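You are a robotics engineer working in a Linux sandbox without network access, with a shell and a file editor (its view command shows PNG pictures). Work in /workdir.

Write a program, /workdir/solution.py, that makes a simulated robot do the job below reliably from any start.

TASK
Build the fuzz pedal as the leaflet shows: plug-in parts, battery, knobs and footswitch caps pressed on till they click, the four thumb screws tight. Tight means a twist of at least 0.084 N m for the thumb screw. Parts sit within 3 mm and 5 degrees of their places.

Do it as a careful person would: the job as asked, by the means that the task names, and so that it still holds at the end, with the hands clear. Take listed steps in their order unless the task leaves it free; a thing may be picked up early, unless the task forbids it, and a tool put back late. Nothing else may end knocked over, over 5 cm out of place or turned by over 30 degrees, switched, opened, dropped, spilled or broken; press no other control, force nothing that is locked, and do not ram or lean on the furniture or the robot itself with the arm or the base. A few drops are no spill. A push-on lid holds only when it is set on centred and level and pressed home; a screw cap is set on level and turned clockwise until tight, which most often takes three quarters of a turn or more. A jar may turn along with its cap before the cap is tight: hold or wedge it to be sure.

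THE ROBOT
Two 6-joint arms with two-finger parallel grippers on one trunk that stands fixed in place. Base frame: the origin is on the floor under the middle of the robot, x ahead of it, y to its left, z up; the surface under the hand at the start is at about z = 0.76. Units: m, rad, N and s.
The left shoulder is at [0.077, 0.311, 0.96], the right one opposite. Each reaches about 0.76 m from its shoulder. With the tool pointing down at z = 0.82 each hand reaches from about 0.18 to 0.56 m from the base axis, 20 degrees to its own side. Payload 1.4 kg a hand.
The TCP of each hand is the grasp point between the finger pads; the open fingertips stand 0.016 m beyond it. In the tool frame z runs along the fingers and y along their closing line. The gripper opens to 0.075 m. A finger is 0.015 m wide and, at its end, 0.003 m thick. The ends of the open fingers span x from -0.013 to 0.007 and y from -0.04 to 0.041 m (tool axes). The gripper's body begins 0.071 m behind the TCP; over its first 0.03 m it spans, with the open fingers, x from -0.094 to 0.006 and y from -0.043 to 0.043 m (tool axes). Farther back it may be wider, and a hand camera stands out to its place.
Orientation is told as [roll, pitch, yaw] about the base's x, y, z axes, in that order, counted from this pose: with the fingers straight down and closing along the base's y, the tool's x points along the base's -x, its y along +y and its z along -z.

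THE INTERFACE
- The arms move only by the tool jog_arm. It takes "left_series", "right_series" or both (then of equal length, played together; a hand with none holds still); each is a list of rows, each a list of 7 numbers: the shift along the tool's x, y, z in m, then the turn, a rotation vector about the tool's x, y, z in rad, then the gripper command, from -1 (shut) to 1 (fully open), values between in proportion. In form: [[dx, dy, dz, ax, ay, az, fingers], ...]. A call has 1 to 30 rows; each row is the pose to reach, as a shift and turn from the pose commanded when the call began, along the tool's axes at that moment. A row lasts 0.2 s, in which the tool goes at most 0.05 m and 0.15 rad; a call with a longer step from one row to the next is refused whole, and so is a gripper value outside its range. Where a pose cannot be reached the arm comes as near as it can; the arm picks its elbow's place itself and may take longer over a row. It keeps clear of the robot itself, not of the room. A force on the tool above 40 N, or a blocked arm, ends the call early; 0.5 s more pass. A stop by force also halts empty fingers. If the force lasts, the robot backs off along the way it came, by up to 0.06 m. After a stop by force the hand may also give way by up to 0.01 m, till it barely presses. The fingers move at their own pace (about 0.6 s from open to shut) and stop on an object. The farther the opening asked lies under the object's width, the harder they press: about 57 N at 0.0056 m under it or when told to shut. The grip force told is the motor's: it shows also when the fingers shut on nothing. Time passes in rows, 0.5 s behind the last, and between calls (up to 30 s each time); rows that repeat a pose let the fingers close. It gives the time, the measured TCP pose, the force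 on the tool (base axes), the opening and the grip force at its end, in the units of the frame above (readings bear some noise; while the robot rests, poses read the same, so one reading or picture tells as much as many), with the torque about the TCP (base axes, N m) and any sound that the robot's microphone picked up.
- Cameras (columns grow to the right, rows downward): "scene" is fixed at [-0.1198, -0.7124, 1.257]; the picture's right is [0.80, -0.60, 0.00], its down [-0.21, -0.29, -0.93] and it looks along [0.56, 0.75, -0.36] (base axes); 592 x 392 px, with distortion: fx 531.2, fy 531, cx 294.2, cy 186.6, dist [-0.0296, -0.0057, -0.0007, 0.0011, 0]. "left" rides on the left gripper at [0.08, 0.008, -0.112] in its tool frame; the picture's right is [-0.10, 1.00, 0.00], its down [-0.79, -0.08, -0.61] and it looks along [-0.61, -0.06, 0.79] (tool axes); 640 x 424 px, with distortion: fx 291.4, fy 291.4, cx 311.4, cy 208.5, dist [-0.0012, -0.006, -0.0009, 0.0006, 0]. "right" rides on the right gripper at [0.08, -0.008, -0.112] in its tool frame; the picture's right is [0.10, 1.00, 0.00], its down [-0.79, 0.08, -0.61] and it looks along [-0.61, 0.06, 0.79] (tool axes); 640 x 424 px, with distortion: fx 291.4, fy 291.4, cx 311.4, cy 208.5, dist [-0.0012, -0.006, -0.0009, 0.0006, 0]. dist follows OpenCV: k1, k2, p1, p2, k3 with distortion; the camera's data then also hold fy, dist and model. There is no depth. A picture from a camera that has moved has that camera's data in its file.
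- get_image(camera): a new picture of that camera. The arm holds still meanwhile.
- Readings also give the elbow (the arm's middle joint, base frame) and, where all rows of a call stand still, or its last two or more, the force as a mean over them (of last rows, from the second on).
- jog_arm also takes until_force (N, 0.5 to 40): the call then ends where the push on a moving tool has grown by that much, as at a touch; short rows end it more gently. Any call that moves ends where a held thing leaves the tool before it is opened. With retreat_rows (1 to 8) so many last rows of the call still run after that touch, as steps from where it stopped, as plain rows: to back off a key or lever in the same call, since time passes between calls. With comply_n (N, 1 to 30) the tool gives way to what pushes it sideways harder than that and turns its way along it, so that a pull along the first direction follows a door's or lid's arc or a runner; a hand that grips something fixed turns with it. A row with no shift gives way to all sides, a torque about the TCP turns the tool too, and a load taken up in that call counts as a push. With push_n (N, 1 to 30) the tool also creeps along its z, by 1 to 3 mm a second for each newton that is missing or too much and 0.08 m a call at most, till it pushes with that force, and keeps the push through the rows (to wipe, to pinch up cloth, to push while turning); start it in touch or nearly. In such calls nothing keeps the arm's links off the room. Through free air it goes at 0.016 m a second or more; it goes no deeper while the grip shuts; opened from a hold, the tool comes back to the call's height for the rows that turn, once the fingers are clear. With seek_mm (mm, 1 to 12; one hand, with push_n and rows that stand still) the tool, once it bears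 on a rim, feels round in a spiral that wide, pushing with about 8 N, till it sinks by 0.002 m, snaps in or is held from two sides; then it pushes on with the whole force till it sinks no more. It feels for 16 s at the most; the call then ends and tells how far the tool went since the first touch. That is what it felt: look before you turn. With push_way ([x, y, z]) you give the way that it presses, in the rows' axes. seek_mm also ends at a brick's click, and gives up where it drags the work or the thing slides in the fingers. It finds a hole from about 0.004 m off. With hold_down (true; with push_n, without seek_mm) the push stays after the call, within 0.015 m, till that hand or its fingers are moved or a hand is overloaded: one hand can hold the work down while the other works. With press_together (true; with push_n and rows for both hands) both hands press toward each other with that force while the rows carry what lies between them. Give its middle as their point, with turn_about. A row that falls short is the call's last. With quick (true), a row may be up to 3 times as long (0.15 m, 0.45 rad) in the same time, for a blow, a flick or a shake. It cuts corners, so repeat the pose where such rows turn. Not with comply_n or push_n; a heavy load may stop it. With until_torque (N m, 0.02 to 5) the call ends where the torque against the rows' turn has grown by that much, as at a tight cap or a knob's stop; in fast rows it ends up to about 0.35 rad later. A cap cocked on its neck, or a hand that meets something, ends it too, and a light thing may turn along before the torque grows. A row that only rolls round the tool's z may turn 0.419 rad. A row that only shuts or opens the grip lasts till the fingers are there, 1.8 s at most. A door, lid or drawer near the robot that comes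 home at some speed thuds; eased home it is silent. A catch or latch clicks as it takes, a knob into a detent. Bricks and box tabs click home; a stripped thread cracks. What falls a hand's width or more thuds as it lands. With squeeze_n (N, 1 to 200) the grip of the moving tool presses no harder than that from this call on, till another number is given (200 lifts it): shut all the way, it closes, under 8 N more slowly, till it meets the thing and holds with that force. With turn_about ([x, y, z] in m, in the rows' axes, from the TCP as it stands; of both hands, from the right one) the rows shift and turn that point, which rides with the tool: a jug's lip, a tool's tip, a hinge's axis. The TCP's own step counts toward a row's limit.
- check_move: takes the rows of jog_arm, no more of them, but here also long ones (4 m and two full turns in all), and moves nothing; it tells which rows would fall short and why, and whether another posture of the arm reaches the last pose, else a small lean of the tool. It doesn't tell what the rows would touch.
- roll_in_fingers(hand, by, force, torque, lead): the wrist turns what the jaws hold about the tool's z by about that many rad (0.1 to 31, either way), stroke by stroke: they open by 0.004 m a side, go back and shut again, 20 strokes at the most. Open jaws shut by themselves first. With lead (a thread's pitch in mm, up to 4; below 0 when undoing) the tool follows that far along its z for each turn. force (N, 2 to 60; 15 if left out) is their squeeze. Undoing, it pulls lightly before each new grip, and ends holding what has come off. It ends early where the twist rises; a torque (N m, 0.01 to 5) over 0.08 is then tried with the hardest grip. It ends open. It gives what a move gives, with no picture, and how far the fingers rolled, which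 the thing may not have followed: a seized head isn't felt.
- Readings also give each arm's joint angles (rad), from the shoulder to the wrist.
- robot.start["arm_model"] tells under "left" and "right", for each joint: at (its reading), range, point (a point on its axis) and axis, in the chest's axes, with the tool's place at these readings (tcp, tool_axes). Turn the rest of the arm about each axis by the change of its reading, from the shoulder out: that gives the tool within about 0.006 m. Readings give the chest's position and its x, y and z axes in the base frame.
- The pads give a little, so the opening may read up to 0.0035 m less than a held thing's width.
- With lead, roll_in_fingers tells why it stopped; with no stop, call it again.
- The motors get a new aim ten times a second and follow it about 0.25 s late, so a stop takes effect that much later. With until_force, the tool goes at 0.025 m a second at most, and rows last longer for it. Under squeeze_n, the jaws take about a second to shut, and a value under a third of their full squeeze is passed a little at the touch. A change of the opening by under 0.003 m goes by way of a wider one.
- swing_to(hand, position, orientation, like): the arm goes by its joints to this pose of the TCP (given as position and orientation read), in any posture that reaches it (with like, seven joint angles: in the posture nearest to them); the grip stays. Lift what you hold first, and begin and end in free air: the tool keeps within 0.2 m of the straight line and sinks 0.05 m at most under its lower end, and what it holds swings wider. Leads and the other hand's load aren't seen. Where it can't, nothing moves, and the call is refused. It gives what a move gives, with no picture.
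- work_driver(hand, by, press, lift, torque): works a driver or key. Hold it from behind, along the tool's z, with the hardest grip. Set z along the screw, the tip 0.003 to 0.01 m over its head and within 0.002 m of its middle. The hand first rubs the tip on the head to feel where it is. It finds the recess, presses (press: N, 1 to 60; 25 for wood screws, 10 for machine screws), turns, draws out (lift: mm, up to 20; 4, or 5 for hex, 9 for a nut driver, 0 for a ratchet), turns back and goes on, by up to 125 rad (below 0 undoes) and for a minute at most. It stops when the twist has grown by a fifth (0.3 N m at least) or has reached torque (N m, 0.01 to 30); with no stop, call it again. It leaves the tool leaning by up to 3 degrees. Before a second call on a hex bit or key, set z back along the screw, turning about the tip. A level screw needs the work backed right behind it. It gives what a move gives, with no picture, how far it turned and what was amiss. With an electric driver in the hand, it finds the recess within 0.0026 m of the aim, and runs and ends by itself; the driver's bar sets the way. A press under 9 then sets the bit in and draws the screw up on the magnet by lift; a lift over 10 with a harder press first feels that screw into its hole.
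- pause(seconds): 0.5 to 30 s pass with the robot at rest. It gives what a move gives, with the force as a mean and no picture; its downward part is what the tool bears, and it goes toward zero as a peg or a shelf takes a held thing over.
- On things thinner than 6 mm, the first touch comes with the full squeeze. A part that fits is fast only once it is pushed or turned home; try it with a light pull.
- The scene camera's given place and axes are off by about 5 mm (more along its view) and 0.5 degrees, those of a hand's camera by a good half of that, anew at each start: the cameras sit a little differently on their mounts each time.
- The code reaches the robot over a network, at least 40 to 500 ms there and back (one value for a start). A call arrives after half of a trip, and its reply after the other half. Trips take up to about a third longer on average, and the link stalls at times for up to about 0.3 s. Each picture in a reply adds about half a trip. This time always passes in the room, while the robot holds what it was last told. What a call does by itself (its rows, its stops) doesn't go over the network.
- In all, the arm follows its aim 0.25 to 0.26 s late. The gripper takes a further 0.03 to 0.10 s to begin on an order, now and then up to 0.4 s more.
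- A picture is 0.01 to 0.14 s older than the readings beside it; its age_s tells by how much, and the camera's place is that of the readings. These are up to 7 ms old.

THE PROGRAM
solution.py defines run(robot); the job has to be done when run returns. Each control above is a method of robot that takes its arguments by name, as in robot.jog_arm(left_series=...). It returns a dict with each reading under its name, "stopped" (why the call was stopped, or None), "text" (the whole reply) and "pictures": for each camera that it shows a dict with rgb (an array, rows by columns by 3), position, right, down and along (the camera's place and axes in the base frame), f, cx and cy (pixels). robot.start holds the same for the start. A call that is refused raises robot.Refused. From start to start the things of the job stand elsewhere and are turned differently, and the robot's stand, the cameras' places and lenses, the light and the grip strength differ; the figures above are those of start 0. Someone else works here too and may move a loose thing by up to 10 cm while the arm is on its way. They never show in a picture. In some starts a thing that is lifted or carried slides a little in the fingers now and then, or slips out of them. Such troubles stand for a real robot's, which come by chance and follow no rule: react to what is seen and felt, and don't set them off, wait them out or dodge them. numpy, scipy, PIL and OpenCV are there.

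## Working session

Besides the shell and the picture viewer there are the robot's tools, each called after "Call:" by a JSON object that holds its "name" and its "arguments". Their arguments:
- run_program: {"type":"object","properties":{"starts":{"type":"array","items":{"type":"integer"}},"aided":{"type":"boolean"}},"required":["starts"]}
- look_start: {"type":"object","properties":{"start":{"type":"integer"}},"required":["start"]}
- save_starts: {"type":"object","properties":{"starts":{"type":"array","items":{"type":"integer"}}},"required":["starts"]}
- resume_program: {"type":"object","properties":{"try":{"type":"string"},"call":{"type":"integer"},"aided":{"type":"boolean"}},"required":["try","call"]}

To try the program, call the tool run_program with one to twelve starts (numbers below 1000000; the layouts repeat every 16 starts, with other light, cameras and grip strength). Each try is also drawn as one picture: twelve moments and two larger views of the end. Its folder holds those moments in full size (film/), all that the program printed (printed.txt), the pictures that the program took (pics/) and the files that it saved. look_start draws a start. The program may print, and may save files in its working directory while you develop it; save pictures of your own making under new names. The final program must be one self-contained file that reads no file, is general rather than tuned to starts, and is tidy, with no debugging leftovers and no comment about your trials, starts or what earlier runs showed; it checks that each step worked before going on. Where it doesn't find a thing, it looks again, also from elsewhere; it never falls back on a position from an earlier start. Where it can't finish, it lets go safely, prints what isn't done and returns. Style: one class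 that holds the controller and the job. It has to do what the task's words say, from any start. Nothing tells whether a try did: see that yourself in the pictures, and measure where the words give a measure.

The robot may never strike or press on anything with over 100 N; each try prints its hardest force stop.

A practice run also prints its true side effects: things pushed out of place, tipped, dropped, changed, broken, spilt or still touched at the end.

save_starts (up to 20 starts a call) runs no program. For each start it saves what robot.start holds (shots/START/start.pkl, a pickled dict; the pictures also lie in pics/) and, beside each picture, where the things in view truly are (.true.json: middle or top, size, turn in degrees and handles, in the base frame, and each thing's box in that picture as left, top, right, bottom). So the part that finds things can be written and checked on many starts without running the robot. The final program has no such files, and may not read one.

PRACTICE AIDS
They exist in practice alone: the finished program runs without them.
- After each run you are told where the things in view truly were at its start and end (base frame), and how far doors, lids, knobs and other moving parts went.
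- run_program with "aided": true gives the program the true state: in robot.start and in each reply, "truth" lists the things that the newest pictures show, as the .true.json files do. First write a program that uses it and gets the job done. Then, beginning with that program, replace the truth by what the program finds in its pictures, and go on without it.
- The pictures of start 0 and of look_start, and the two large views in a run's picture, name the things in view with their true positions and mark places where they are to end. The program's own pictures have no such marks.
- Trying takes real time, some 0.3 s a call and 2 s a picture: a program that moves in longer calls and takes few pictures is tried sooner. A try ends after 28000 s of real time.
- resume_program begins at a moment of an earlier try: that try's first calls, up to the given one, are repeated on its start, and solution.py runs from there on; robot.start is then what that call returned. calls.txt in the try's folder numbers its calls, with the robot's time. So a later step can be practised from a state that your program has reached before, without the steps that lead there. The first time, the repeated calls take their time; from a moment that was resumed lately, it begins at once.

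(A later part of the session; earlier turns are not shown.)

View /workdir/start0/pics/000_scene.png

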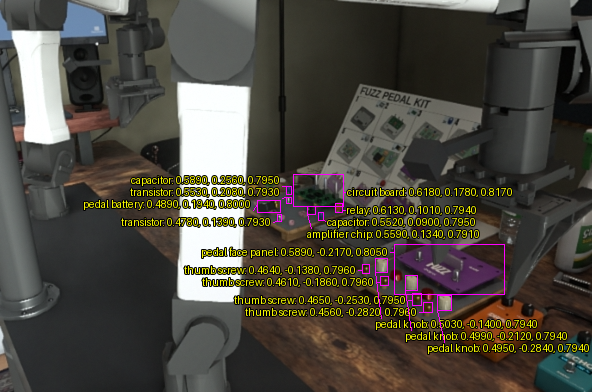

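```bash
cd /workdir; cat dev/mont.py dev/f2.py dev/f3.py; ls runs/005_start15/pics | head -50; python3 - <<'E'
import pickle,numpy as np
st=pickle.load(open('shots/0/start.pkl','rb'))
print(st.keys())
import json
print(json.dumps(st['arm_model']['left']))
print({k:(v if k!='rgb' else v.shape) for k,v in st['pictures']['left'].items()})
E
```

```text
import sys,cv2,numpy as np,glob
# mont.py out dir cols scale ids...   (pictures turned upright)
out,d,cols,sc=sys.argv[1],sys.argv[2],int(sys.argv[3]),float(sys.argv[4])
ims=[]
for a in sys.argv[5:]:
    crop=None
    if ':' in a: a,c=a.split(':'); crop=[int(x) for x in c.split(',')]
    f=sorted(glob.glob(f'{d}/pics/{int(a):03d}_*.png'))[0]; im=cv2.imread(f)
    if 'scene' not in f: im=im[::-1,::-1]
    if crop: im=im[crop[1]:crop[3],crop[0]:crop[2]]
    im=cv2.resize(im,None,fx=sc,fy=sc,interpolation=cv2.INTER_CUBIC)
    cv2.putText(im,a,(3,14),0,0.5,(0,255,255),1); ims.append(im)
H=max(i.shape[0] for i in ims);W=max(i.shape[1] for i in ims)
ims=[np.pad(i,((0,H-i.shape[0]),(0,W-i.shape[1]),(0,0))) for i in ims]
while len(ims)%cols: ims.append(ims[0]*0)
cv2.imwrite(out,np.vstack([np.hstack(ims[i:i+cols]) for i in range(0,len(ims),cols)]))
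from shapefit import *
import json
V=load(15,1.015)
exec(open('f1.py').read().split('par=')[0].split('V=load(15,1.015)')[1])
par=dict(hx=33,hy=52,holex=-26.2,holey=46.2,holer=2.2,sy=31,sx1=0.8,sx2=-22.1,sr=5.5,si=3.4,sh=5.5,rx=6,ry=10.3,rix=4.2,riy=8.6,rh=5.5,px=22.6,py=36,ph=11,pw=5.7,shr=3,shh=40)
I=[[V,frame((0.61275,0.17822,0.7972),about_z(-0.004))]]
B=fit(board,par,I,fixed=('hy','holer'),spreads=(1,0.8,0.7,0.7,0.6,0.6)); TB=I[0][1]
G=TB@inverse(frame((0.618,0.178,0.7976)))
def mine(p): return apply(G,p)
def best(p,n=4):
    sc=[]
    for v in V:
        px=project(v,p); ok=inside(v,px,20) and v.mask[int(px[1]),int(px[0])]>0 and (p-v.pose[:3,3])@v.pose[:3,2]>0.03
        sc.append(np.linalg.norm(p-v.pose[:3,3]) if ok else 9)
    return [V[i] for i in np.argsort(sc)[:n]]
ims=[]
def show(S,T,n=2,sc=7):
    for v in best(apply(T,S.middle),n): ims.append(draw(v,[(S,T)],sc,pad=6,gam=0.7))
sp=(3,2,2,1.5,1,1,0.8,0.7,0.7)
def rnd(r,h,pr,ph): return cylinder(0,0,r,ph,h)+cylinder(0,0,pr,0,ph)
def rec(a,b,h,pa,pb,ph): return box(0,0,a,b,ph,h)+box(0,0,pa,pb,0,ph)
print('cap'); par=dict(r=5.5,h=18,pr=3,ph=5); I=[[V,frame(mine((0.564,0.131,0.786)))]]; S=fit(rnd,par,I,fixed=('h',),spreads=sp,tilt=1e-4); show(S,I[0][1],1)
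for y in (-131,49):
  R=about_z((y+90)*DEG)@turn([0,np.pi/2,0])
print('tr'); par=dict(r=4.8,h=14,pr=3,ph=5); I=[[V,frame(mine((0.542,0.169,0.786)))]]; S=fit(rnd,par,I,fixed=('h',),spreads=sp,tilt=1e-4); show(S,I[0][1])
print('relay'); par=dict(a=10,b=5.5,h=17,pa=8,pb=3.7,ph=5); I=[[V,frame(mine((0.554,0.095,0.786)),about_z(-111*DEG))]]; S=fit(rec,par,I,fixed=('h',),spreads=sp,tilt=1e-4); show(S,I[0][1],1,6)
print('chip'); par=dict(a=10,b=5.5,h=11,pa=8,pb=3.7,ph=5); I=[[V,frame(mine((0.52,0.139,0.786)),about_z(-66*DEG))]]; S=fit(rec,par,I,fixed=('h',),spreads=sp,tilt=1e-4); show(S,I[0][1],1,6)
def bat(a,a2,g,b,h): return box((a2-a)/2,0,(a+a2)/2,b,0,h)+path((g,b,0),(g,b,h),(g,-b,h),(g,-b,0))
print('bat'); par=dict(a=24.3,a2=21,g=10,b=13,h=17); I=[[V,frame(mine((0.538,0.218,0.786)),about_z(-86*DEG))]]; S=fit(bat,par,I,fixed=('h','a'),spreads=sp,tilt=1e-4); show(S,I[0][1],1,3)
def knob(r,r2,h): return cylinder(0,0,r,0,h,top_radius=r2)
print('knob'); par=dict(r=10,r2=9,h=17); I=[[V,frame(mine((0.516,y,0.786)))] for y in(-0.146,-0.218,-0.29)]; S=fit(knob,par,I,spreads=sp,tilt=1e-4); show(S,I[1][1],1,5)
print('fcap'); par=dict(r=11,r2=10,h=11); I=[[V,frame(mine((0.516,y,0.786)))] for y in(-0.182,-0.254)]; S=fit(knob,par,I,spreads=sp,tilt=1e-4); show(S,I[1][1],1,5)
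print('screw'); par=dict(r=6.5,h=18,pr=2,ph=10); I=[[V,frame(mine((0.476,-0.208,0.786)))]]; S=fit(rnd,par,I,fixed=('h',),spreads=sp,tilt=1e-4); show(S,I[0][1],1,6)
for p in [(0.512,0.196,0.791),(0.476,-0.2,0.791),(0.489,0.177,0.793)]:
  for v in best(mine(p),2):
    c=project(v,mine(p)).astype(int); ims.append(draw(v,[(S,I[0][1])],5,box=(max(c[0]-30,0),max(c[1]-30,0),c[0]+30,c[1]+30),gam=0.7))
tile(ims,5)
from shapefit import *
from orth import blend
V=load(3,1.018)
P=[]
for v in V:
    p=dict(v.src); p['position']=v.pose[:3,3]; P.append(p)
a=blend(P,0.56,0.178,0.12,0.11,0.787,res=0.0003,top=5); b=blend(P,0.56,-0.218,0.12,0.11,0.786,res=0.0003,top=5)
cv2.imwrite('../v/a.png',np.hstack([a[:800],b[:800]]))
000_left.json
000_left.png
000_right.json
000_right.png
000_scene.json
000_scene.png
005_left.json
005_left.png
007_left.json
007_left.png
010_left.json
010_left.png
013_left.json
013_left.png
015_left.json
015_left.png
019_left.json
019_left.png
024_left.json
024_left.png
026_left.json
026_left.png
029_left.json
029_left.png
031_left.json
031_left.png
033_left.json
033_left.png
036_left.json
036_left.png
038_left.json
038_left.png
040_left.json
040_left.png
043_left.json
043_left.png
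045_left.json
045_left.png
048_left.json
048_left.png
050_left.json
050_left.png
053_left.json
053_left.png
055_left.json
055_left.png
057_left.json
057_left.png
060_left.json
060_left.png
dict_keys(['stopped', 'text', 'clock', 'left_position', 'left_orientation', 'left_ft_force', 'left_ft_torque', 'left_width', 'left_gripper_force', 'left_joint angles', 'left_elbow', 'right_position', 'right_orientation', 'right_ft_force', 'right_ft_torque', 'right_width', 'right_gripper_force', 'right_joint angles', 'right_elbow', 'chest position', 'chest axes', 'pictures', 'arm_model'])
{"at": [-0.57247, 0.08884, 0.0, 1.72753, 1.32087, 1.57778, -0.56845], "range": [[-2.58309, 3.01942], [-1.53589, 2.05949], [0.0, 0.0], [0.03491, 3.05433], [-1.53589, 1.53589], [0.03491, 3.10669], [-2.05949, 2.05949]], "point": [[0.06, 0.3, -0.0409], [0.0768, 0.3108, 0.0], [0.0768, 0.3108, 0.0], [0.0965, 0.3235, 0.263], [0.3085, 0.4601, 0.2616], [0.342, 0.4817, 0.1878], [0.3088, 0.4606, 0.1523]], "axis": [[0.0, 0.0, -1.0], [-0.5417, 0.8406, 0.0], [0.0, 0.0, 0.0], [-0.5417, 0.8406, 0.0], [-0.5417, 0.8406, 0.0], [0.8406, 0.5417, 0.0043], [0.0001, -0.0082, 1.0]], "slides": [false, false, false, false, false, false, false], "tcp": [0.2648, 0.4615, 0.0213], "tool_axes": [[-1.0, -0.004, 0.0001], [-0.004, 1.0, 0.0082], [-0.0001, 0.0082, -1.0]]}
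{'position': array([0.1854, 0.467 , 1.0924]), 'right': array([0.095 , 0.9955, 0.0083]), 'down': array([ 0.787 , -0.0803,  0.6117]), 'along': array([ 0.6095, -0.0516, -0.7911]), 'f': 291.4, 'cx': 311.4, 'cy': 208.5, 'fy': 291.4, 'dist': array([-0.0012, -0.006 , -0.0009,  0.0006,  0.    ]), 'model': 'radial', 'age_s': 0.021, 'rgb': (424, 640, 3)}
```

```bash
cd /workdir; ls runs/005_start15/pics/*.png | sed 's/.*\///' | tr '\n' ' '; python3 dev/mont.py v/a.png runs/005_start15 2 1 15 26 36 48 
```

```text
000_left.png 000_right.png 000_scene.png 005_left.png 007_left.png 010_left.png 013_left.png 015_left.png 019_left.png 024_left.png 026_left.png 029_left.png 031_left.png 033_left.png 036_left.png 038_left.png 040_left.png 043_left.png 045_left.png 048_left.png 050_left.png 053_left.png 055_left.png 057_left.png 060_left.png 064_right.png 066_right.png 068_right.png 071_right.png 073_right.png 075_right.png 078_right.png 081_right.png 083_right.png 085_right.png 088_right.png 090_right.png 093_right.png 095_right.png 098_right.png 100_right.png 106_right.png 114_right.png 115_scene.png 119_scene.png 
```

View /workdir/v/a.png

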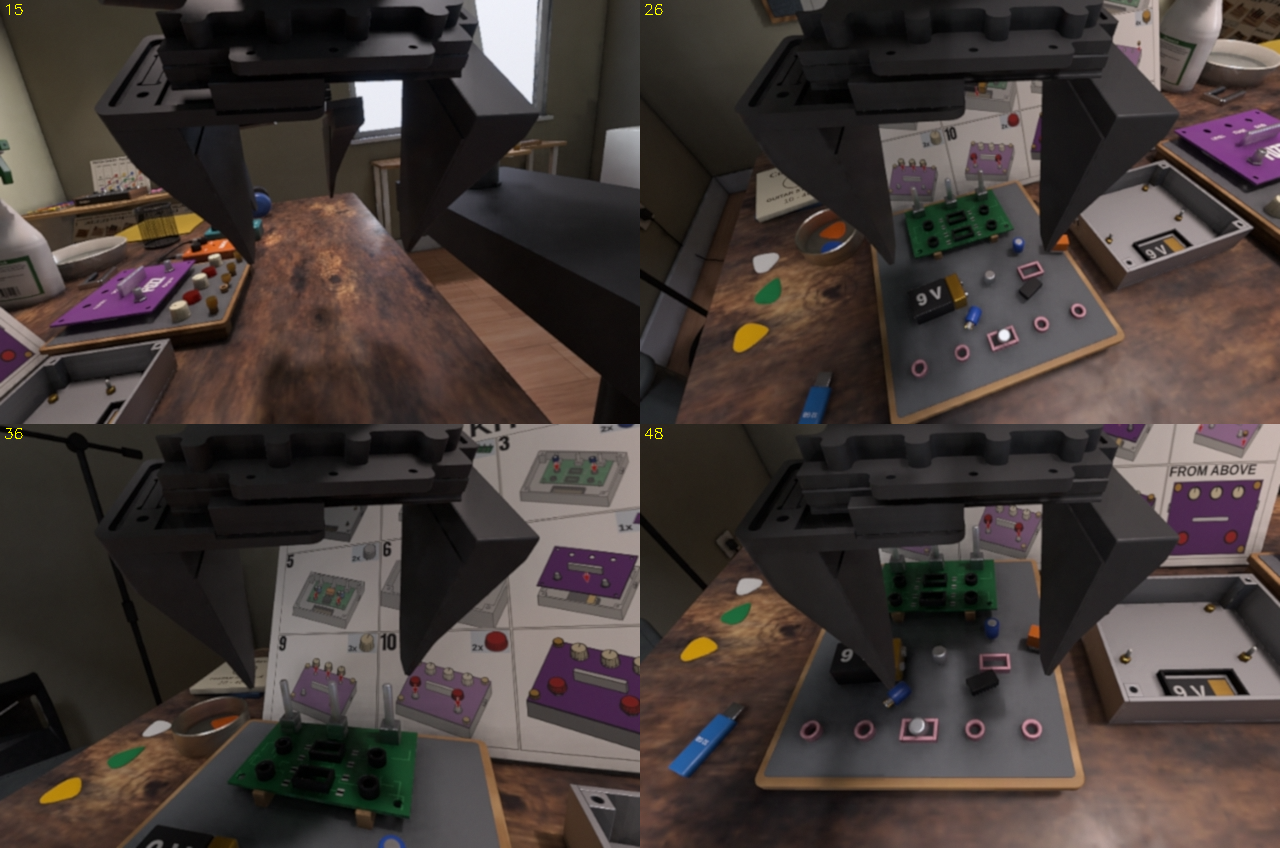

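```bash
cd /workdir; cat > dev/g1.py <<'E'
import sys,pickle
sys.path[:0]=['/workdir/dev','/workdir/src']
from a_geom import *
for s in (3,11,15):
    L=pickle.load(open(f'runs/005_start{s}/log.pkl','rb'))
    print([(i,t,c,round(l[c+'_width'],4)) for i,(t,c,r,l) in enumerate(L) if t=='grip'])
L=pickle.load(open(f'runs/005_start15/log.pkl','rb'))
ims=[]
G=[(c,r,l) for t,c,r,l in L if t=='grip' and c=='left']
S=[(c,r,l) for t,c,r,l in L if t=='survey' and c=='left']
for c,r,l in G[:3]+[S[6]]:
    im=r['pictures'][c]['rgb'][::-1,::-1,::-1][60:290,90:550]
    im=(255*np.clip(im/160.,0,1)**0.6).astype(np.uint8)
    ims.append(cv2.resize(im,None,fx=1.7,fy=1.7,interpolation=cv2.INTER_CUBIC))
cv2.imwrite('v/a.png',np.vstack([np.hstack(ims[:2]),np.hstack(ims[2:4])]))
E
python3 dev/g1.py
```

```text
[(0, 'grip', 'left', 0.0746), (1, 'grip', 'left', 0.0746), (2, 'grip', 'left', 0.0746), (3, 'grip', 'left', 0.0746), (4, 'grip', 'left', 0.0746), (5, 'grip', 'left', 0.0746)]
[(0, 'grip', 'left', 0.075), (1, 'grip', 'left', 0.075), (2, 'grip', 'left', 0.075), (3, 'grip', 'left', 0.075), (4, 'grip', 'left', 0.075), (5, 'grip', 'left', 0.075)]
[(0, 'grip', 'left', 0.0747), (1, 'grip', 'left', 0.0747), (2, 'grip', 'left', 0.0747), (3, 'grip', 'left', 0.0747), (4, 'grip', 'left', 0.0747), (5, 'grip', 'left', 0.0747)]
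```

View /workdir/v/a.png

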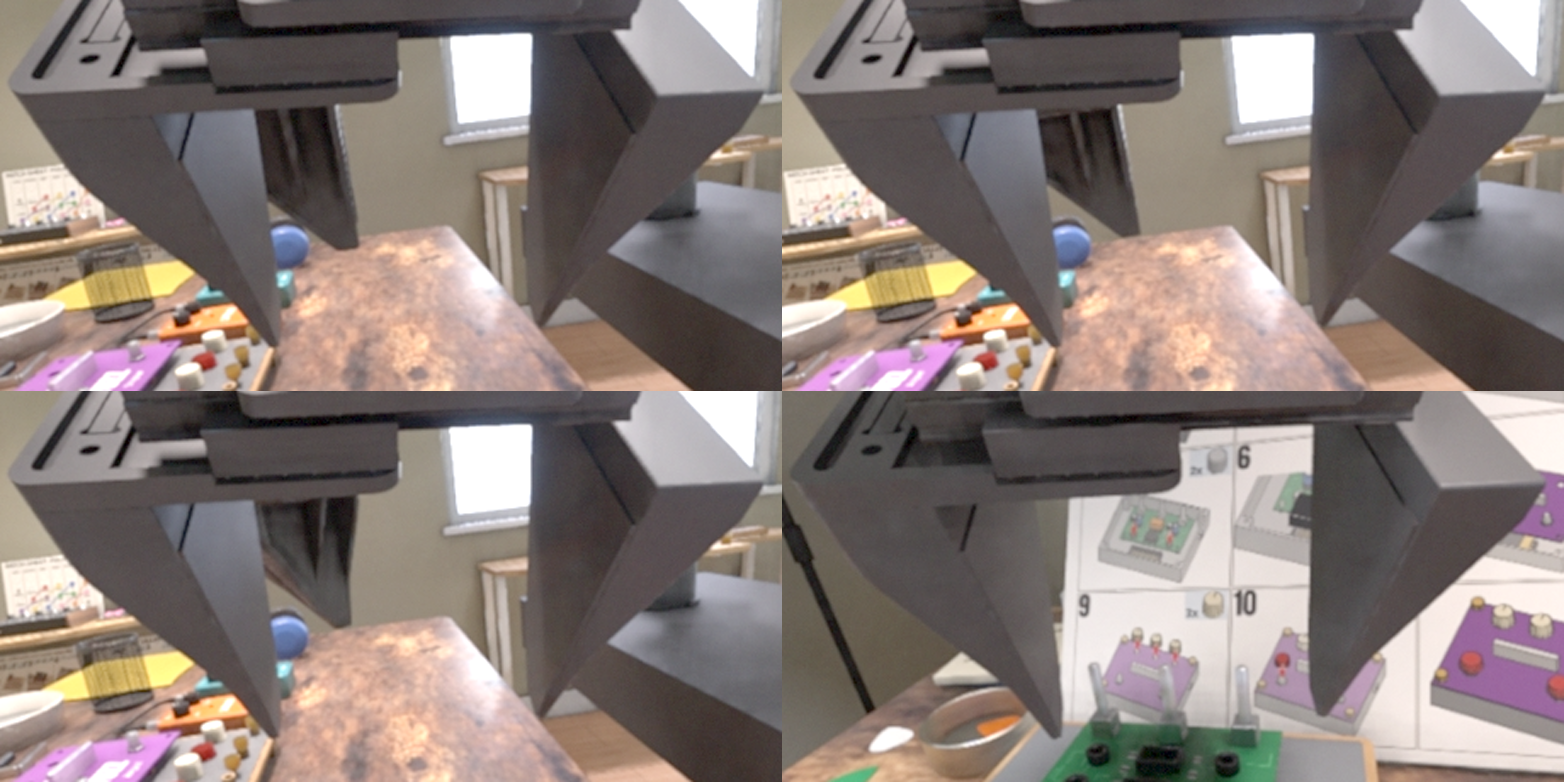

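```bash
cd /workdir; cat > dev/g2.py <<'E'
import sys,pickle
sys.path[:0]=['/workdir/dev','/workdir/src']
from shapefit import *
from kin import rpy2R
inst=[]
def tool(l,h): return frame(l[h+'_position'],rpy2R(l[h+'_orientation']))
for s in range(16):
    st=pickle.load(open(f'shots/{s}/start.pkl','rb'))
    for h in('left','right'):
        v=make_view(st['pictures'][h],h); M=inverse(tool(st,h))@v.read; v.pose=M; v.w=st[h+'_width']
        if s<6: print(s,h,M[:3,3]*1000,M[:3,2].round(3),v.focal,v.centre,v.size,v.w)
        vs=[v]
        if s in(3,11,15):
            for t,c,r,l in pickle.load(open(f'runs/005_start{s}/log.pkl','rb')):
                if c==h:
                    u=make_view(r['pictures'][c],c); u.pose=M; u.w=l[h+'_width']; vs.append(u)
        inst.append([vs,np.eye(4),s,h])
pickle.dump(inst,open('dev/finst.pkl','wb'))
# mean pictures
ims=[]
for vs,_,s,h in inst:
    if len(vs)>1 and s in(15,3):
        g=np.array([np.log(v.rgb.mean(2)+5) for v in vs]); e=np.median(np.hypot(*np.gradient(g,axis=(1,2))),0)
        e=np.clip(e*2500,0,255).astype(np.uint8); v=vs[0]
        im=cv2.resize(cv2.cvtColor(e[150:340,110:540],cv2.COLOR_GRAY2BGR),None,fx=1.8,fy=1.8,interpolation=cv2.INTER_CUBIC)
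        for sg in(-1,1):
            for p in[(6,37.5,16),(-2,37.5,16),(-32,37.5,-14),(6,37.5,-14),(6,50,-14),(6,40,16)]:
                c=(project(v,np.array(p)*[1,sg,1]*MM)-(110,150)+.5)*1.8; cv2.circle(im,tuple(c.astype(int)),2,(0,0,255),-1)
        ims.append(im[::-1,::-1])
tile(ims,2)
E
python3 dev/g2.py
```

```text
0 left [  79.38    6.72 -111.24] [-0.61 -0.06  0.79] [291.4 291.4] [311.4 208.5] [640 424] 0.0751
0 right [  80.34   -7.33 -112.07] [-0.61  0.06  0.79] [291.4 291.4] [311.4 208.5] [640 424] 0.0749
1 left [  80.44    6.44 -110.95] [-0.61 -0.06  0.79] [291.4 291.4] [311.4 208.5] [640 424] 0.0752
1 right [  79.91   -7.25 -112.18] [-0.61  0.06  0.79] [291.4 291.4] [311.4 208.5] [640 424] 0.075
2 left [  78.58    8.45 -111.02] [-0.61 -0.06  0.79] [291.4 291.4] [311.4 208.5] [640 424] 0.0749
2 right [  80.89   -8.31 -112.21] [-0.61  0.06  0.79] [291.4 291.4] [311.4 208.5] [640 424] 0.0751
3 left [  79.15    6.85 -110.77] [-0.61 -0.06  0.79] [291.4 291.4] [311.4 208.5] [640 424] 0.0746
3 right [  80.74   -7.01 -112.25] [-0.61  0.06  0.79] [291.4 291.4] [311.4 208.5] [640 424] 0.075
4 left [  78.82    9.17 -110.98] [-0.61 -0.06  0.79] [291.4 291.4] [311.4 208.5] [640 424] 0.0749
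4 right [  80.94   -8.05 -112.03] [-0.61  0.06  0.79] [291.4 291.4] [311.4 208.5] [640 424] 0.0749
5 left [  80.96    6.58 -110.88] [-0.61 -0.06  0.79] [291.4 291.4] [311.4 208.5] [640 424] 0.0749
5 right [  79.8    -7.39 -112.21] [-0.61  0.06  0.79] [291.4 291.4] [311.4 208.5] [640 424] 0.0746
```

View /workdir/v/a.png

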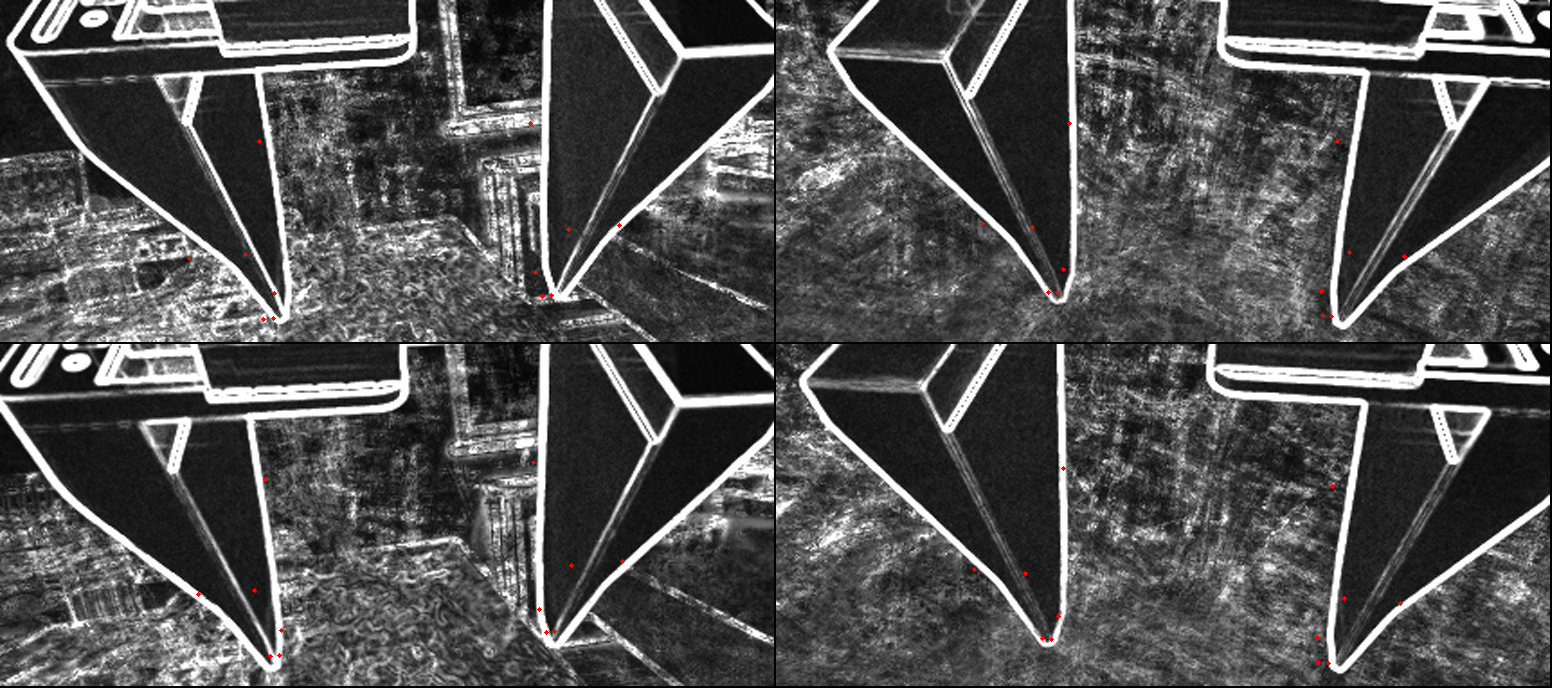

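```bash
cd /workdir; cat > dev/g3.py <<'E'
import sys,pickle
sys.path[:0]=['/workdir/dev','/workdir/src']
from shapefit import *
from kin import rpy2R
def tool(l,h): return frame(l[h+'_position'],rpy2R(l[h+'_orientation']))
for s in(3,11,15):
  for h in('left','right'):
    Ms=[]
    st=pickle.load(open(f'shots/{s}/start.pkl','rb')); M0=inverse(tool(st,h))@make_view(st['pictures'][h],h).read
    for t,c,r,l in pickle.load(open(f'runs/005_start{s}/log.pkl','rb')):
        if c==h and t=='survey': Ms.append(step_between(M0,inverse(tool(l,h))@make_view(r['pictures'][c],c).read)*1000)
    print(s,h,M0[:3,3]*1000,turn_of(M0[:3,:3])*1000,np.median(Ms,0),np.std(Ms,0))
E
python3 dev/g3.py
```

```text
3 left [  79.15    6.85 -110.77] [-498.67 -548.62 1600.18] [-0.22  0.11  0.38 -0.66  1.19  0.68] [0.57 0.71 0.27 0.74 0.68 0.64]
3 right [  80.74   -7.01 -112.25] [-533.93 -483.92 1413.94] [-0.88  0.17 -0.33 -0.12 -1.62  0.59] [1.37 0.52 0.74 1.52 5.77 0.92]
11 left [  80.44    6.64 -110.96] [-497.29 -544.74 1602.14] [-0.25  0.22 -0.14  0.36 -0.69  0.5 ] [0.46 0.23 0.24 1.01 0.93 0.74]
11 right [  80.03   -7.52 -111.67] [-534.45 -481.84 1415.95] [-0.12  0.12  0.01  0.12 -1.42 -0.16] [0.26 0.32 0.27 1.04 0.96 1.  ]
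15 left [  81.17    8.68 -111.09] [-495.87 -547.29 1602.35] [ 0.37 -0.26 -0.53 -0.52  0.17 -0.51] [0.31 0.67 0.71 0.78 0.87 0.68]
15 right [  79.47   -8.38 -111.79] [-534.59 -483.19 1414.67] [-0.06 -0.08 -0.13  0.36  0.63  0.61] [0.34 0.27 0.43 0.69 0.99 0.97]
```

```bash
cd /workdir; cat > dev/g4.py <<'E'
import sys,pickle
sys.path[:0]=['/workdir/dev','/workdir/src']
from shapefit import *
inst=pickle.load(open('dev/finst.pkl','rb'))
def fing(w,x0,z0,x1,x2,t0,t4,z4,t5,xo):
    p=block(0,0,1,1,-60,-59)
    for s in(-1,1):
        y=s*w/2
        p+=line((x2,y,-14),(x1,y,z0),2)+line((x1,y,z0),(x0,y,z0),1.7)+line((x0,y,z0),(x0,y+s*t0,z0),1)
        p+=line((xo,y+s*t0,z0),(xo,y+s*t4,z4),1.7)+line((xo,y+s*t4,z4),(xo,y+s*t5,-30),2)
    return p
par=dict(x0=6,z0=16.5,x1=-1,x2=-30,t0=2,t4=8,z4=-3,t5=25,xo=6)
p0=dict(par); keys=list(par); nk=len(keys)
ps=dict(x0=1,z0=1,x1=3,x2=5,t0=1,t4=3,z4=3,t5=5,xo=0.01)
pw=1/np.array([0.0027]*3+[0.005]*3)**2
# coarse start by sampling
rng=np.random.default_rng(0)
for I in inst:
    vs=I[0]; v=vs[0]; S=make_shape(fing(v.w*1000,**par))
    g=np.array([np.log(u.rgb+5) for u in vs]); gy,gx=np.gradient(g,axis=(1,2))
    a=(gx*gx).sum(3);b=(gy*gy).sum(3);c=(gx*gy).sum(3); F=(np.stack([a-b,2*c],-1)/(a+b+0.003)[...,None]).mean(0).astype(np.float32); F=cv2.GaussianBlur(F,(0,0),1.5)
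    m=seen_marks(v,S,np.eye(4),own=False); J=mark_jacobian(v,m,v.pose[:3,3]); D=rng.normal(size=(3000,6))/np.sqrt(pw)
    px=project(v,m.points[None]+D[:,None,:3]); n=m.normals
    sc=(sample(F,px)*np.c_[n[:,0]**2-n[:,1]**2,2*n[:,0]*n[:,1]]).sum((1,2))-0.3*(D[:,:3]**2*pw[:3]).sum(1)
    I[1]=frame(D[sc.argmax(),:3])
for sp in (3,2,2,1.5,1.5,1,1,0.8,0.7,0.7,0.7):
    n=nk+6*len(inst); H=np.zeros((n,n)); g=np.zeros(n); rs=[];ws=[];per=[]
    for ii,(vs,T,s,h) in enumerate(inst):
        v=vs[0]; S=make_shape(fing(v.w*1000,**par)); m=seen_marks(v,S,T,own=False); o=v.pose[:3,3]
        Jp=mark_jacobian(v,m,o); J=np.zeros((len(m.index),n)); J[:,nk+6*ii:nk+6*ii+6]=Jp
        for a,k in enumerate(keys):
            d=make_shape(fing(v.w*1000,**{**par,k:par[k]+1e-4}))
            J[:,a]=((apply(T,d.points[m.index])-m.points)*Jp[:,:3]).sum(1)/1e-4
        for u in vs:
            off,w=nearest_edges(*edge_peaks(edge_profiles(u,m.pixels,m.normals,int(3*sp+1))),np.zeros(len(J)),sp); ws+=[w.mean()]; rs+=list(off[w>0.2]); w=w/0.25/np.sqrt(len(vs))
            H+=J.T@(J*w[:,None]); g+=J.T@(w*off)
        sl=slice(nk+6*ii,nk+6*ii+6); H[sl,sl]+=np.diag(pw); g[sl]-=pw*np.r_[apply(T,o)-o,turn_of(T[:3,:3])]
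    for a,k in enumerate(keys): H[a,a]+=1/ps[k]**2; g[a]-=(par[k]-p0[k])/ps[k]**2
    dx=np.linalg.solve(H,g)
    for a,k in enumerate(keys): par[k]+=dx[a]
    for ii,I in enumerate(inst):
        o=I[0][0].pose[:3,3]; d=dx[nk+6*ii:nk+6*ii+6]; I[1]=frame(o+d[:3])@frame((0,0,0),turn(d[3:]))@frame(-o)@I[1]
print({k:round(float(v),2) for k,v in par.items()},np.mean(ws),np.std(rs)); print(np.sqrt(np.diag(np.linalg.inv(H)))[:nk+6])
E=np.array([np.r_[apply(T,vs[0].pose[:3,3])-vs[0].pose[:3,3],turn_of(T[:3,:3])]*1000 for vs,T,s,h in inst]); print(E[::2].mean(0),E[1::2].mean(0),E.std(0)); print(E[[6,7,22,23,30,31]])
ims=[]
for ii in(6,31,8,17):
    vs,T,s,h=inst[ii]; v=vs[min(len(vs)-1,12)]; ims.append(draw(v,[(make_shape(fing(v.w*1000,**par)),T)],2.3,gam=0.6))
tile(ims,2)
E
python3 dev/g4.py
```

```text
{'x0': 5.37, 'z0': 14.79, 'x1': -6.57, 'x2': -28.23, 't0': 2.27, 't4': 7.46, 'z4': -14.17, 't5': 24.46, 'xo': 6.0} 0.5045215202119306 0.33269997934839035
[0.13 0.43 0.16 0.36 0.11 0.08 0.46 0.51 0.01 0.   0.   0.   0.   0.   0.  ]
[ 0.62 -0.19  0.02  3.31  0.37 -1.  ] [ 2.24 -0.69 -1.42  1.04  0.23  0.74] [2.18 1.91 2.58 3.93 2.97 3.14]
[[ 0.3  -2.66  1.41  5.49  5.44  1.01]
 [ 3.39 -2.64 -0.25  2.36  3.18  0.57]
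 [ 0.11  2.69 -2.9  -1.37  0.46  1.82]
 [ 5.95 -1.01 -1.77 -4.51  2.32  4.  ]
 [ 4.17  0.4  -0.01 -1.02  6.72  3.49]
 [ 4.33 -2.42 -3.39  1.05  2.45 -0.07]]
```

View /workdir/v/a.png

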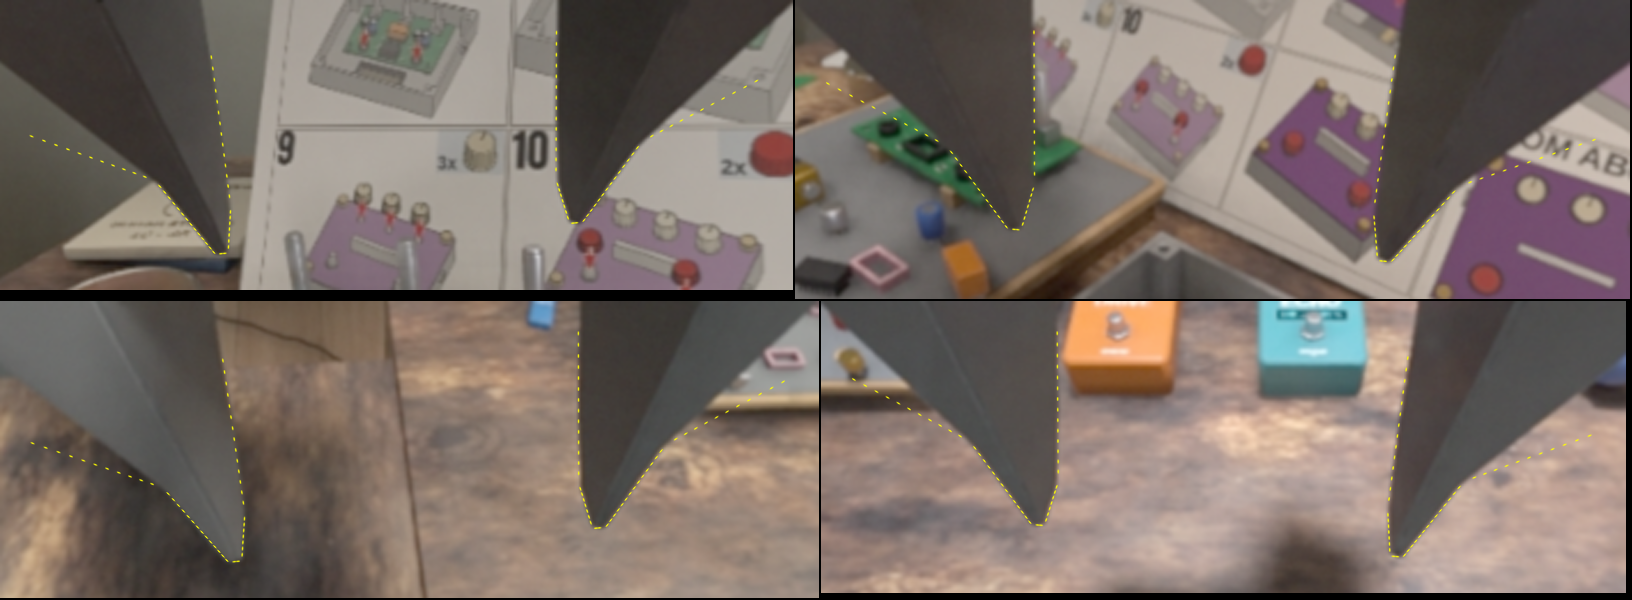

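```bash
cd /workdir; cat > solution.py <<'E'
import sys,os
sys.path.insert(0,'/workdir/dev')
from base import *
def run(robot):
    c=Ctl(robot)
    for h,y in(('left',0.12),('right',-0.1)):
        p0,R0_=c.cmd[h]
        p=np.array((0.56,y,0.93));R=c.tilted(h,p,42)
        c.last=robot.swing_to(hand=h,position=list(p),orientation=list(R2rpy(R))); c.cmd[h]=(p,R)
        for g in(1,0.2,-0.5,-0.85):
            c.move(h,p,R,g=g,hold=4); c.snap(h,'grip')
        c.last=robot.swing_to(hand=h,position=list(p0),orientation=list(R2rpy(R0_))); c.cmd[h]=(p0,R0_)
    c.save()
E
```

```text
(no output)
```

Call:
{"name": "run_program", "arguments": {"starts": [1,2,4]}}

```text
start 1: the program ran to its end; ended at 25 s after 20 calls; force stops 0; side effects: none; picture: runs/007_start1/film.png
truly, at the start (base frame, m): circuit board middle [0.618, 0.178, 0.817], turned -90.0 degrees; pedal face panel middle [0.606, -0.218, 0.805], turned -90.0 degrees; transistor middle [0.476, 0.261, 0.793], turned -51.0 degrees; transistor middle [0.52, 0.167, 0.793], turned 82.0 degrees; capacitor middle [0.581, 0.097, 0.795], turned -20.0 degrees; capacitor middle [0.468, 0.217, 0.795], turned 33.0 degrees; amplifier chip middle [0.489, 0.178, 0.792], turned -90.0 degrees; relay middle [0.627, 0.099, 0.794], turned 63.0 degrees; pedal battery middle [0.538, 0.218, 0.795], turned -86.0 degrees; thumb screw middle [0.475, -0.133, 0.795], turned -81.0 degrees; thumb screw middle [0.465, -0.177, 0.795], turned -8.0 degrees; thumb screw middle [0.477, -0.242, 0.796], turned 180.0 degrees; thumb screw middle [0.477, -0.29, 0.796], turned 180.0 degrees; pedal knob middle [0.516, -0.146, 0.794], turned -90.0 degrees; pedal knob middle [0.516, -0.218, 0.794], turned -40.0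 degrees; pedal knob middle [0.516, -0.29, 0.794], turned 10.0 degrees
truly, at the end (base frame, m): circuit board middle [0.618, 0.178, 0.817], turned -90.0 degrees; pedal face panel middle [0.606, -0.218, 0.805], turned -90.0 degrees; transistor middle [0.476, 0.261, 0.793], turned -51.0 degrees; transistor middle [0.52, 0.167, 0.793], turned 82.0 degrees; capacitor middle [0.581, 0.097, 0.795], turned -20.0 degrees; capacitor middle [0.468, 0.217, 0.795], turned 33.0 degrees; amplifier chip middle [0.489, 0.178, 0.792], turned -90.0 degrees; relay middle [0.627, 0.099, 0.794], turned 63.0 degrees; pedal battery middle [0.538, 0.218, 0.795], turned -86.0 degrees; thumb screw middle [0.475, -0.133, 0.795], turned -81.0 degrees; thumb screw middle [0.465, -0.177, 0.795], turned -8.0 degrees; thumb screw middle [0.477, -0.242, 0.796], turned 180.0 degrees; thumb screw middle [0.477, -0.29, 0.796], turned 180.0 degrees; pedal knob middle [0.516, -0.146, 0.794], turned -90.0 degrees; pedal knob middle [0.516, -0.218, 0.794], turned -40.0 degrees; pedal knob middle [0.516, -0.29, 0.794], turned 10.0 degrees

start 2: the program ran to its end; ended at 24 s after 20 calls; force stops 0; side effects: none; picture: runs/007_start2/film.png
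truly, at the start (base frame, m): circuit board middle [0.618, 0.178, 0.817], turned -90.0 degrees; pedal face panel middle [0.606, -0.218, 0.805], turned -90.0 degrees; transistor middle [0.489, 0.246, 0.794], turned -90.0 degrees; transistor middle [0.489, 0.144, 0.794], turned -90.0 degrees; capacitor middle [0.555, 0.09, 0.795], turned 70.0 degrees; capacitor middle [0.609, 0.106, 0.795], turned -58.0 degrees; amplifier chip middle [0.645, 0.264, 0.791], turned -127.0 degrees; relay middle [0.538, 0.13, 0.795], turned -90.0 degrees; pedal battery middle [0.536, 0.232, 0.795], turned -40.0 degrees; thumb screw middle [0.477, -0.146, 0.796], turned -180.0 degrees; thumb screw middle [0.477, -0.194, 0.796], turned -180.0 degrees; thumb screw middle [0.477, -0.242, 0.796], turned -180.0 degrees; thumb screw middle [0.477, -0.29, 0.796], turned -180.0 degrees; pedal knob middle [0.516, -0.146, 0.794], turned -90.0 degrees; pedal knob middle [0.516, -0.218, 0.794], turned -40.0 degrees; pedal knob middle [0.516, -0.29, 0.794], turned 10.0 degrees
truly, at the end (base frame, m): circuit board middle [0.618, 0.178, 0.817], turned -90.0 degrees; pedal face panel middle [0.606, -0.218, 0.805], turned -90.0 degrees; transistor middle [0.489, 0.246, 0.794], turned -90.0 degrees; transistor middle [0.489, 0.144, 0.794], turned -90.0 degrees; capacitor middle [0.555, 0.09, 0.795], turned 70.0 degrees; capacitor middle [0.609, 0.106, 0.795], turned -58.0 degrees; amplifier chip middle [0.645, 0.264, 0.791], turned -127.0 degrees; relay middle [0.538, 0.13, 0.795], turned -90.0 degrees; pedal battery middle [0.536, 0.232, 0.795], turned -40.0 degrees; thumb screw middle [0.477, -0.146, 0.796], turned -180.0 degrees; thumb screw middle [0.477, -0.194, 0.796], turned -180.0 degrees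; thumb screw middle [0.477, -0.242, 0.796], turned -180.0 degrees; thumb screw middle [0.477, -0.29, 0.796], turned -180.0 degrees; pedal knob middle [0.516, -0.146, 0.794], turned -90.0 degrees; pedal knob middle [0.516, -0.218, 0.794], turned -40.0 degrees; pedal knob middle [0.516, -0.29, 0.794], turned 10.0 degrees

start 4: the program ran to its end; ended at 26 s after 20 calls; force stops 0; side effects: none; picture: runs/007_start4/film.png
truly, at the start (base frame, m): circuit board middle [0.582, 0.197, 0.817], turned -93.0 degrees; pedal face panel middle [0.633, -0.212, 0.805], turned -91.0 degrees; transistor middle [0.435, 0.242, 0.793], turned 80.0 degrees; transistor middle [0.475, 0.124, 0.793], turned -80.0 degrees; capacitor middle [0.594, 0.116, 0.795], turned -92.0 degrees; amplifier chip middle [0.604, 0.277, 0.791], turned -144.0 degrees; relay middle [0.443, 0.281, 0.794], turned -92.0 degrees; pedal battery middle [0.492, 0.272, 0.795], turned -49.0 degrees; thumb screw middle [0.503, -0.152, 0.795], turned 180.0 degrees; thumb screw middle [0.504, -0.187, 0.796], turned 179.0 degrees; thumb screw middle [0.497, -0.224, 0.795], turned 167.0 degrees; thumb screw middle [0.49, -0.277, 0.795], turned 72.0 degrees; pedal knob middle [0.543, -0.139, 0.794], turned -91.0 degrees; pedal knob middle [0.543, -0.211, 0.794], turned -41.0 degrees; pedal knob middle [0.542, -0.283, 0.794], turned 9.0 degrees; footswitch cap middle [0.543, -0.175, 0.791], turned -91.0 degrees
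truly, at the end (base frame, m): circuit board middle [0.582, 0.197, 0.817], turned -93.0 degrees; pedal face panel middle [0.633, -0.212, 0.805], turned -91.0 degrees; capacitor middle [0.594, 0.116, 0.795], turned -92.0 degrees; amplifier chip middle [0.604, 0.277, 0.791], turned -144.0 degrees; relay middle [0.443, 0.281, 0.794], turned -92.0 degrees; pedal battery middle [0.492, 0.272, 0.795], turned -49.0 degrees; thumb screw middle [0.503, -0.152, 0.795], turned 180.0 degrees; thumb screw middle [0.504, -0.187, 0.796], turned 179.0 degrees; thumb screw middle [0.497, -0.224, 0.795], turned 167.0 degrees; thumb screw middle [0.49, -0.277, 0.795], turned 72.0 degrees; pedal knob middle [0.543, -0.139, 0.794], turned -91.0 degrees; pedal knob middle [0.543, -0.211, 0.794], turned -41.0 degrees; pedal knob middle [0.542, -0.283, 0.794], turned 9.0 degrees; footswitch cap middle [0.543, -0.175, 0.791], turned -91.0 degrees; footswitch cap middle [0.542, -0.247, 0.791], turned -91.0 degrees; echo pedal middle [0.58, -0.485, 0.778], turned -90.0 degrees
truly, parts that move: echo pedal footswitch slides from 0 (shut) to 2 (open) mm: -0 at the start, -0 to -0 on the way, -0 at the end
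```

```bash
cd /workdir; cat > dev/g4.py <<'E'
import sys,pickle
sys.path[:0]=['/workdir/dev','/workdir/src']
from shapefit import *
from kin import rpy2R
inst=pickle.load(open('dev/finst.pkl','rb'))
for s in(1,2,4):
    for t,c,r,l in pickle.load(open(f'runs/007_start{s}/log.pkl','rb')):
        I=[i for i in inst if i[2]==s and i[3]==c][0]; u=make_view(r['pictures'][c],c); u.pose=I[0][0].pose; u.w=l[c+'_width']; I[0].append(u)
def fing(w,x0,z0,x1,z1,x2,t0,t4,z4,t5,dy):
    p=block(0,0,1,1,-60,-59)
    for s in(-1,1):
        y=s*(w/2+dy)
        p+=line((x2,y,-14),(x1,y,z1),2)+line((x1,y,z1),(x0,y,z0),2.1)+line((x0,y,z0),(x0,y+s*t0,z0),1)
        p+=line((x0,y+s*t0,z0),(x0,y+s*t4,z4),2.1)+line((x0,y+s*t4,z4),(x0,y+s*t5,-36),2)
    return p
par=dict(x0=5.5,z0=15,x1=-6.5,z1=15,x2=-28,t0=2.3,t4=7.5,z4=-14,t5=17,dy=0)
p0=dict(par); keys=list(par); nk=len(keys)
ps=dict(x0=2,z0=2,x1=3,z1=3,x2=5,t0=1,t4=3,z4=3,t5=5,dy=1)
pw=1/np.array([0.0027]*3+[0.004]*3)**2
rng=np.random.default_rng(0)
for I in inst:
    vs=[u for u in I[0] if u.w>0.07]; v=vs[0]; S=make_shape(fing(v.w*1000,**par))
    g=np.array([np.log(u.rgb+5) for u in vs]); gy,gx=np.gradient(g,axis=(1,2))
    a=(gx*gx).sum(3);b=(gy*gy).sum(3);c=(gx*gy).sum(3); F=(np.stack([a-b,2*c],-1)/(a+b+0.003)[...,None]).mean(0).astype(np.float32); F=cv2.GaussianBlur(F,(0,0),1.5)
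    m=seen_marks(v,S,np.eye(4),own=False); D=rng.normal(size=(3000,6))/np.sqrt(pw)
    px=project(v,m.points[None]+D[:,None,:3]); n=m.normals
    sc=(sample(F,px)*np.c_[n[:,0]**2-n[:,1]**2,2*n[:,0]*n[:,1]]).sum((1,2))-0.3*(D[:,:3]**2*pw[:3]).sum(1)
    I[1]=frame(D[sc.argmax(),:3])
for sp in (3,2,2,1.5,1.5,1,1,0.8,0.7,0.7,0.7):
    n=nk+6*len(inst); H=np.zeros((n,n)); g=np.zeros(n); rs=[];ws=[];per=[]
    for ii,(vs,T,s,h) in enumerate(inst):
        last=None
        for u in vs:
            if last is None or abs(u.w-last)>0.001:
                last=u.w; S=make_shape(fing(u.w*1000,**par)); m=seen_marks(u,S,T,own=False); o=u.pose[:3,3]
                Jp=mark_jacobian(u,m,o); J=np.zeros((len(m.index),n)); J[:,nk+6*ii:nk+6*ii+6]=Jp
                for a,k in enumerate(keys):
                    d=make_shape(fing(u.w*1000,**{**par,k:par[k]+1e-4}))
                    J[:,a]=((apply(T,d.points[m.index])-m.points)*Jp[:,:3]).sum(1)/1e-4
            off,w=nearest_edges(*edge_peaks(edge_profiles(u,m.pixels,m.normals,int(3*sp+1))),np.zeros(len(J)),sp); ws+=[w.mean()]; rs+=list(off[w>0.2]); w=w/0.25/np.sqrt(len(vs))
            if u.w<0.02: w=w*(np.abs(S.points[m.index,1])>u.w/2+0.001+0*w)
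            H+=J.T@(J*w[:,None]); g+=J.T@(w*off)
        sl=slice(nk+6*ii,nk+6*ii+6); H[sl,sl]+=np.diag(pw); g[sl]-=pw*np.r_[apply(T,o)-o,turn_of(T[:3,:3])]
    for a,k in enumerate(keys): H[a,a]+=1/ps[k]**2; g[a]-=(par[k]-p0[k])/ps[k]**2
    dx=np.linalg.solve(H,g)
    for a,k in enumerate(keys): par[k]+=dx[a]
    for ii,I in enumerate(inst):
        o=I[0][0].pose[:3,3]; d=dx[nk+6*ii:nk+6*ii+6]; I[1]=frame(o+d[:3])@frame((0,0,0),turn(d[3:]))@frame(-o)@I[1]
print({k:round(float(v),2) for k,v in par.items()},np.mean(ws),np.std(rs)); print(np.sqrt(np.diag(np.linalg.inv(H)))[:nk])
E=np.array([np.r_[apply(T,vs[0].pose[:3,3])-vs[0].pose[:3,3],turn_of(T[:3,:3])]*1000 for vs,T,s,h in inst]); print(E[::2].mean(0),E[1::2].mean(0),E.std(0))
ims=[]
vs,T,s,h=inst[2]
for v in vs[1:]: ims.append(draw(v,[(make_shape(fing(v.w*1000,**par)),T)],2,gam=0.6,box=(140,120,500,330))); print(v.w)
tile(ims,2)
E
python3 dev/g4.py
```

```text
{'x0': 7.09, 'z0': 14.28, 'x1': -4.96, 'z1': 14.45, 'x2': -26.63, 't0': 2.73, 't4': 7.45, 'z4': -12.55, 't5': 17.24, 'dy': 0.03} 0.6478165444650439 0.29238879361737036
[0.46 0.46 0.47 0.48 0.6  0.03 0.04 0.47 0.19 0.03]
[-0.61 -0.55  0.74  0.58 -0.56 -1.15] [ 0.9  -0.62 -0.8   2.21 -0.79 -0.24] [2.17 1.95 2.68 3.24 2.63 2.5 ]
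0.0752
0.045
0.019
0.0059
```

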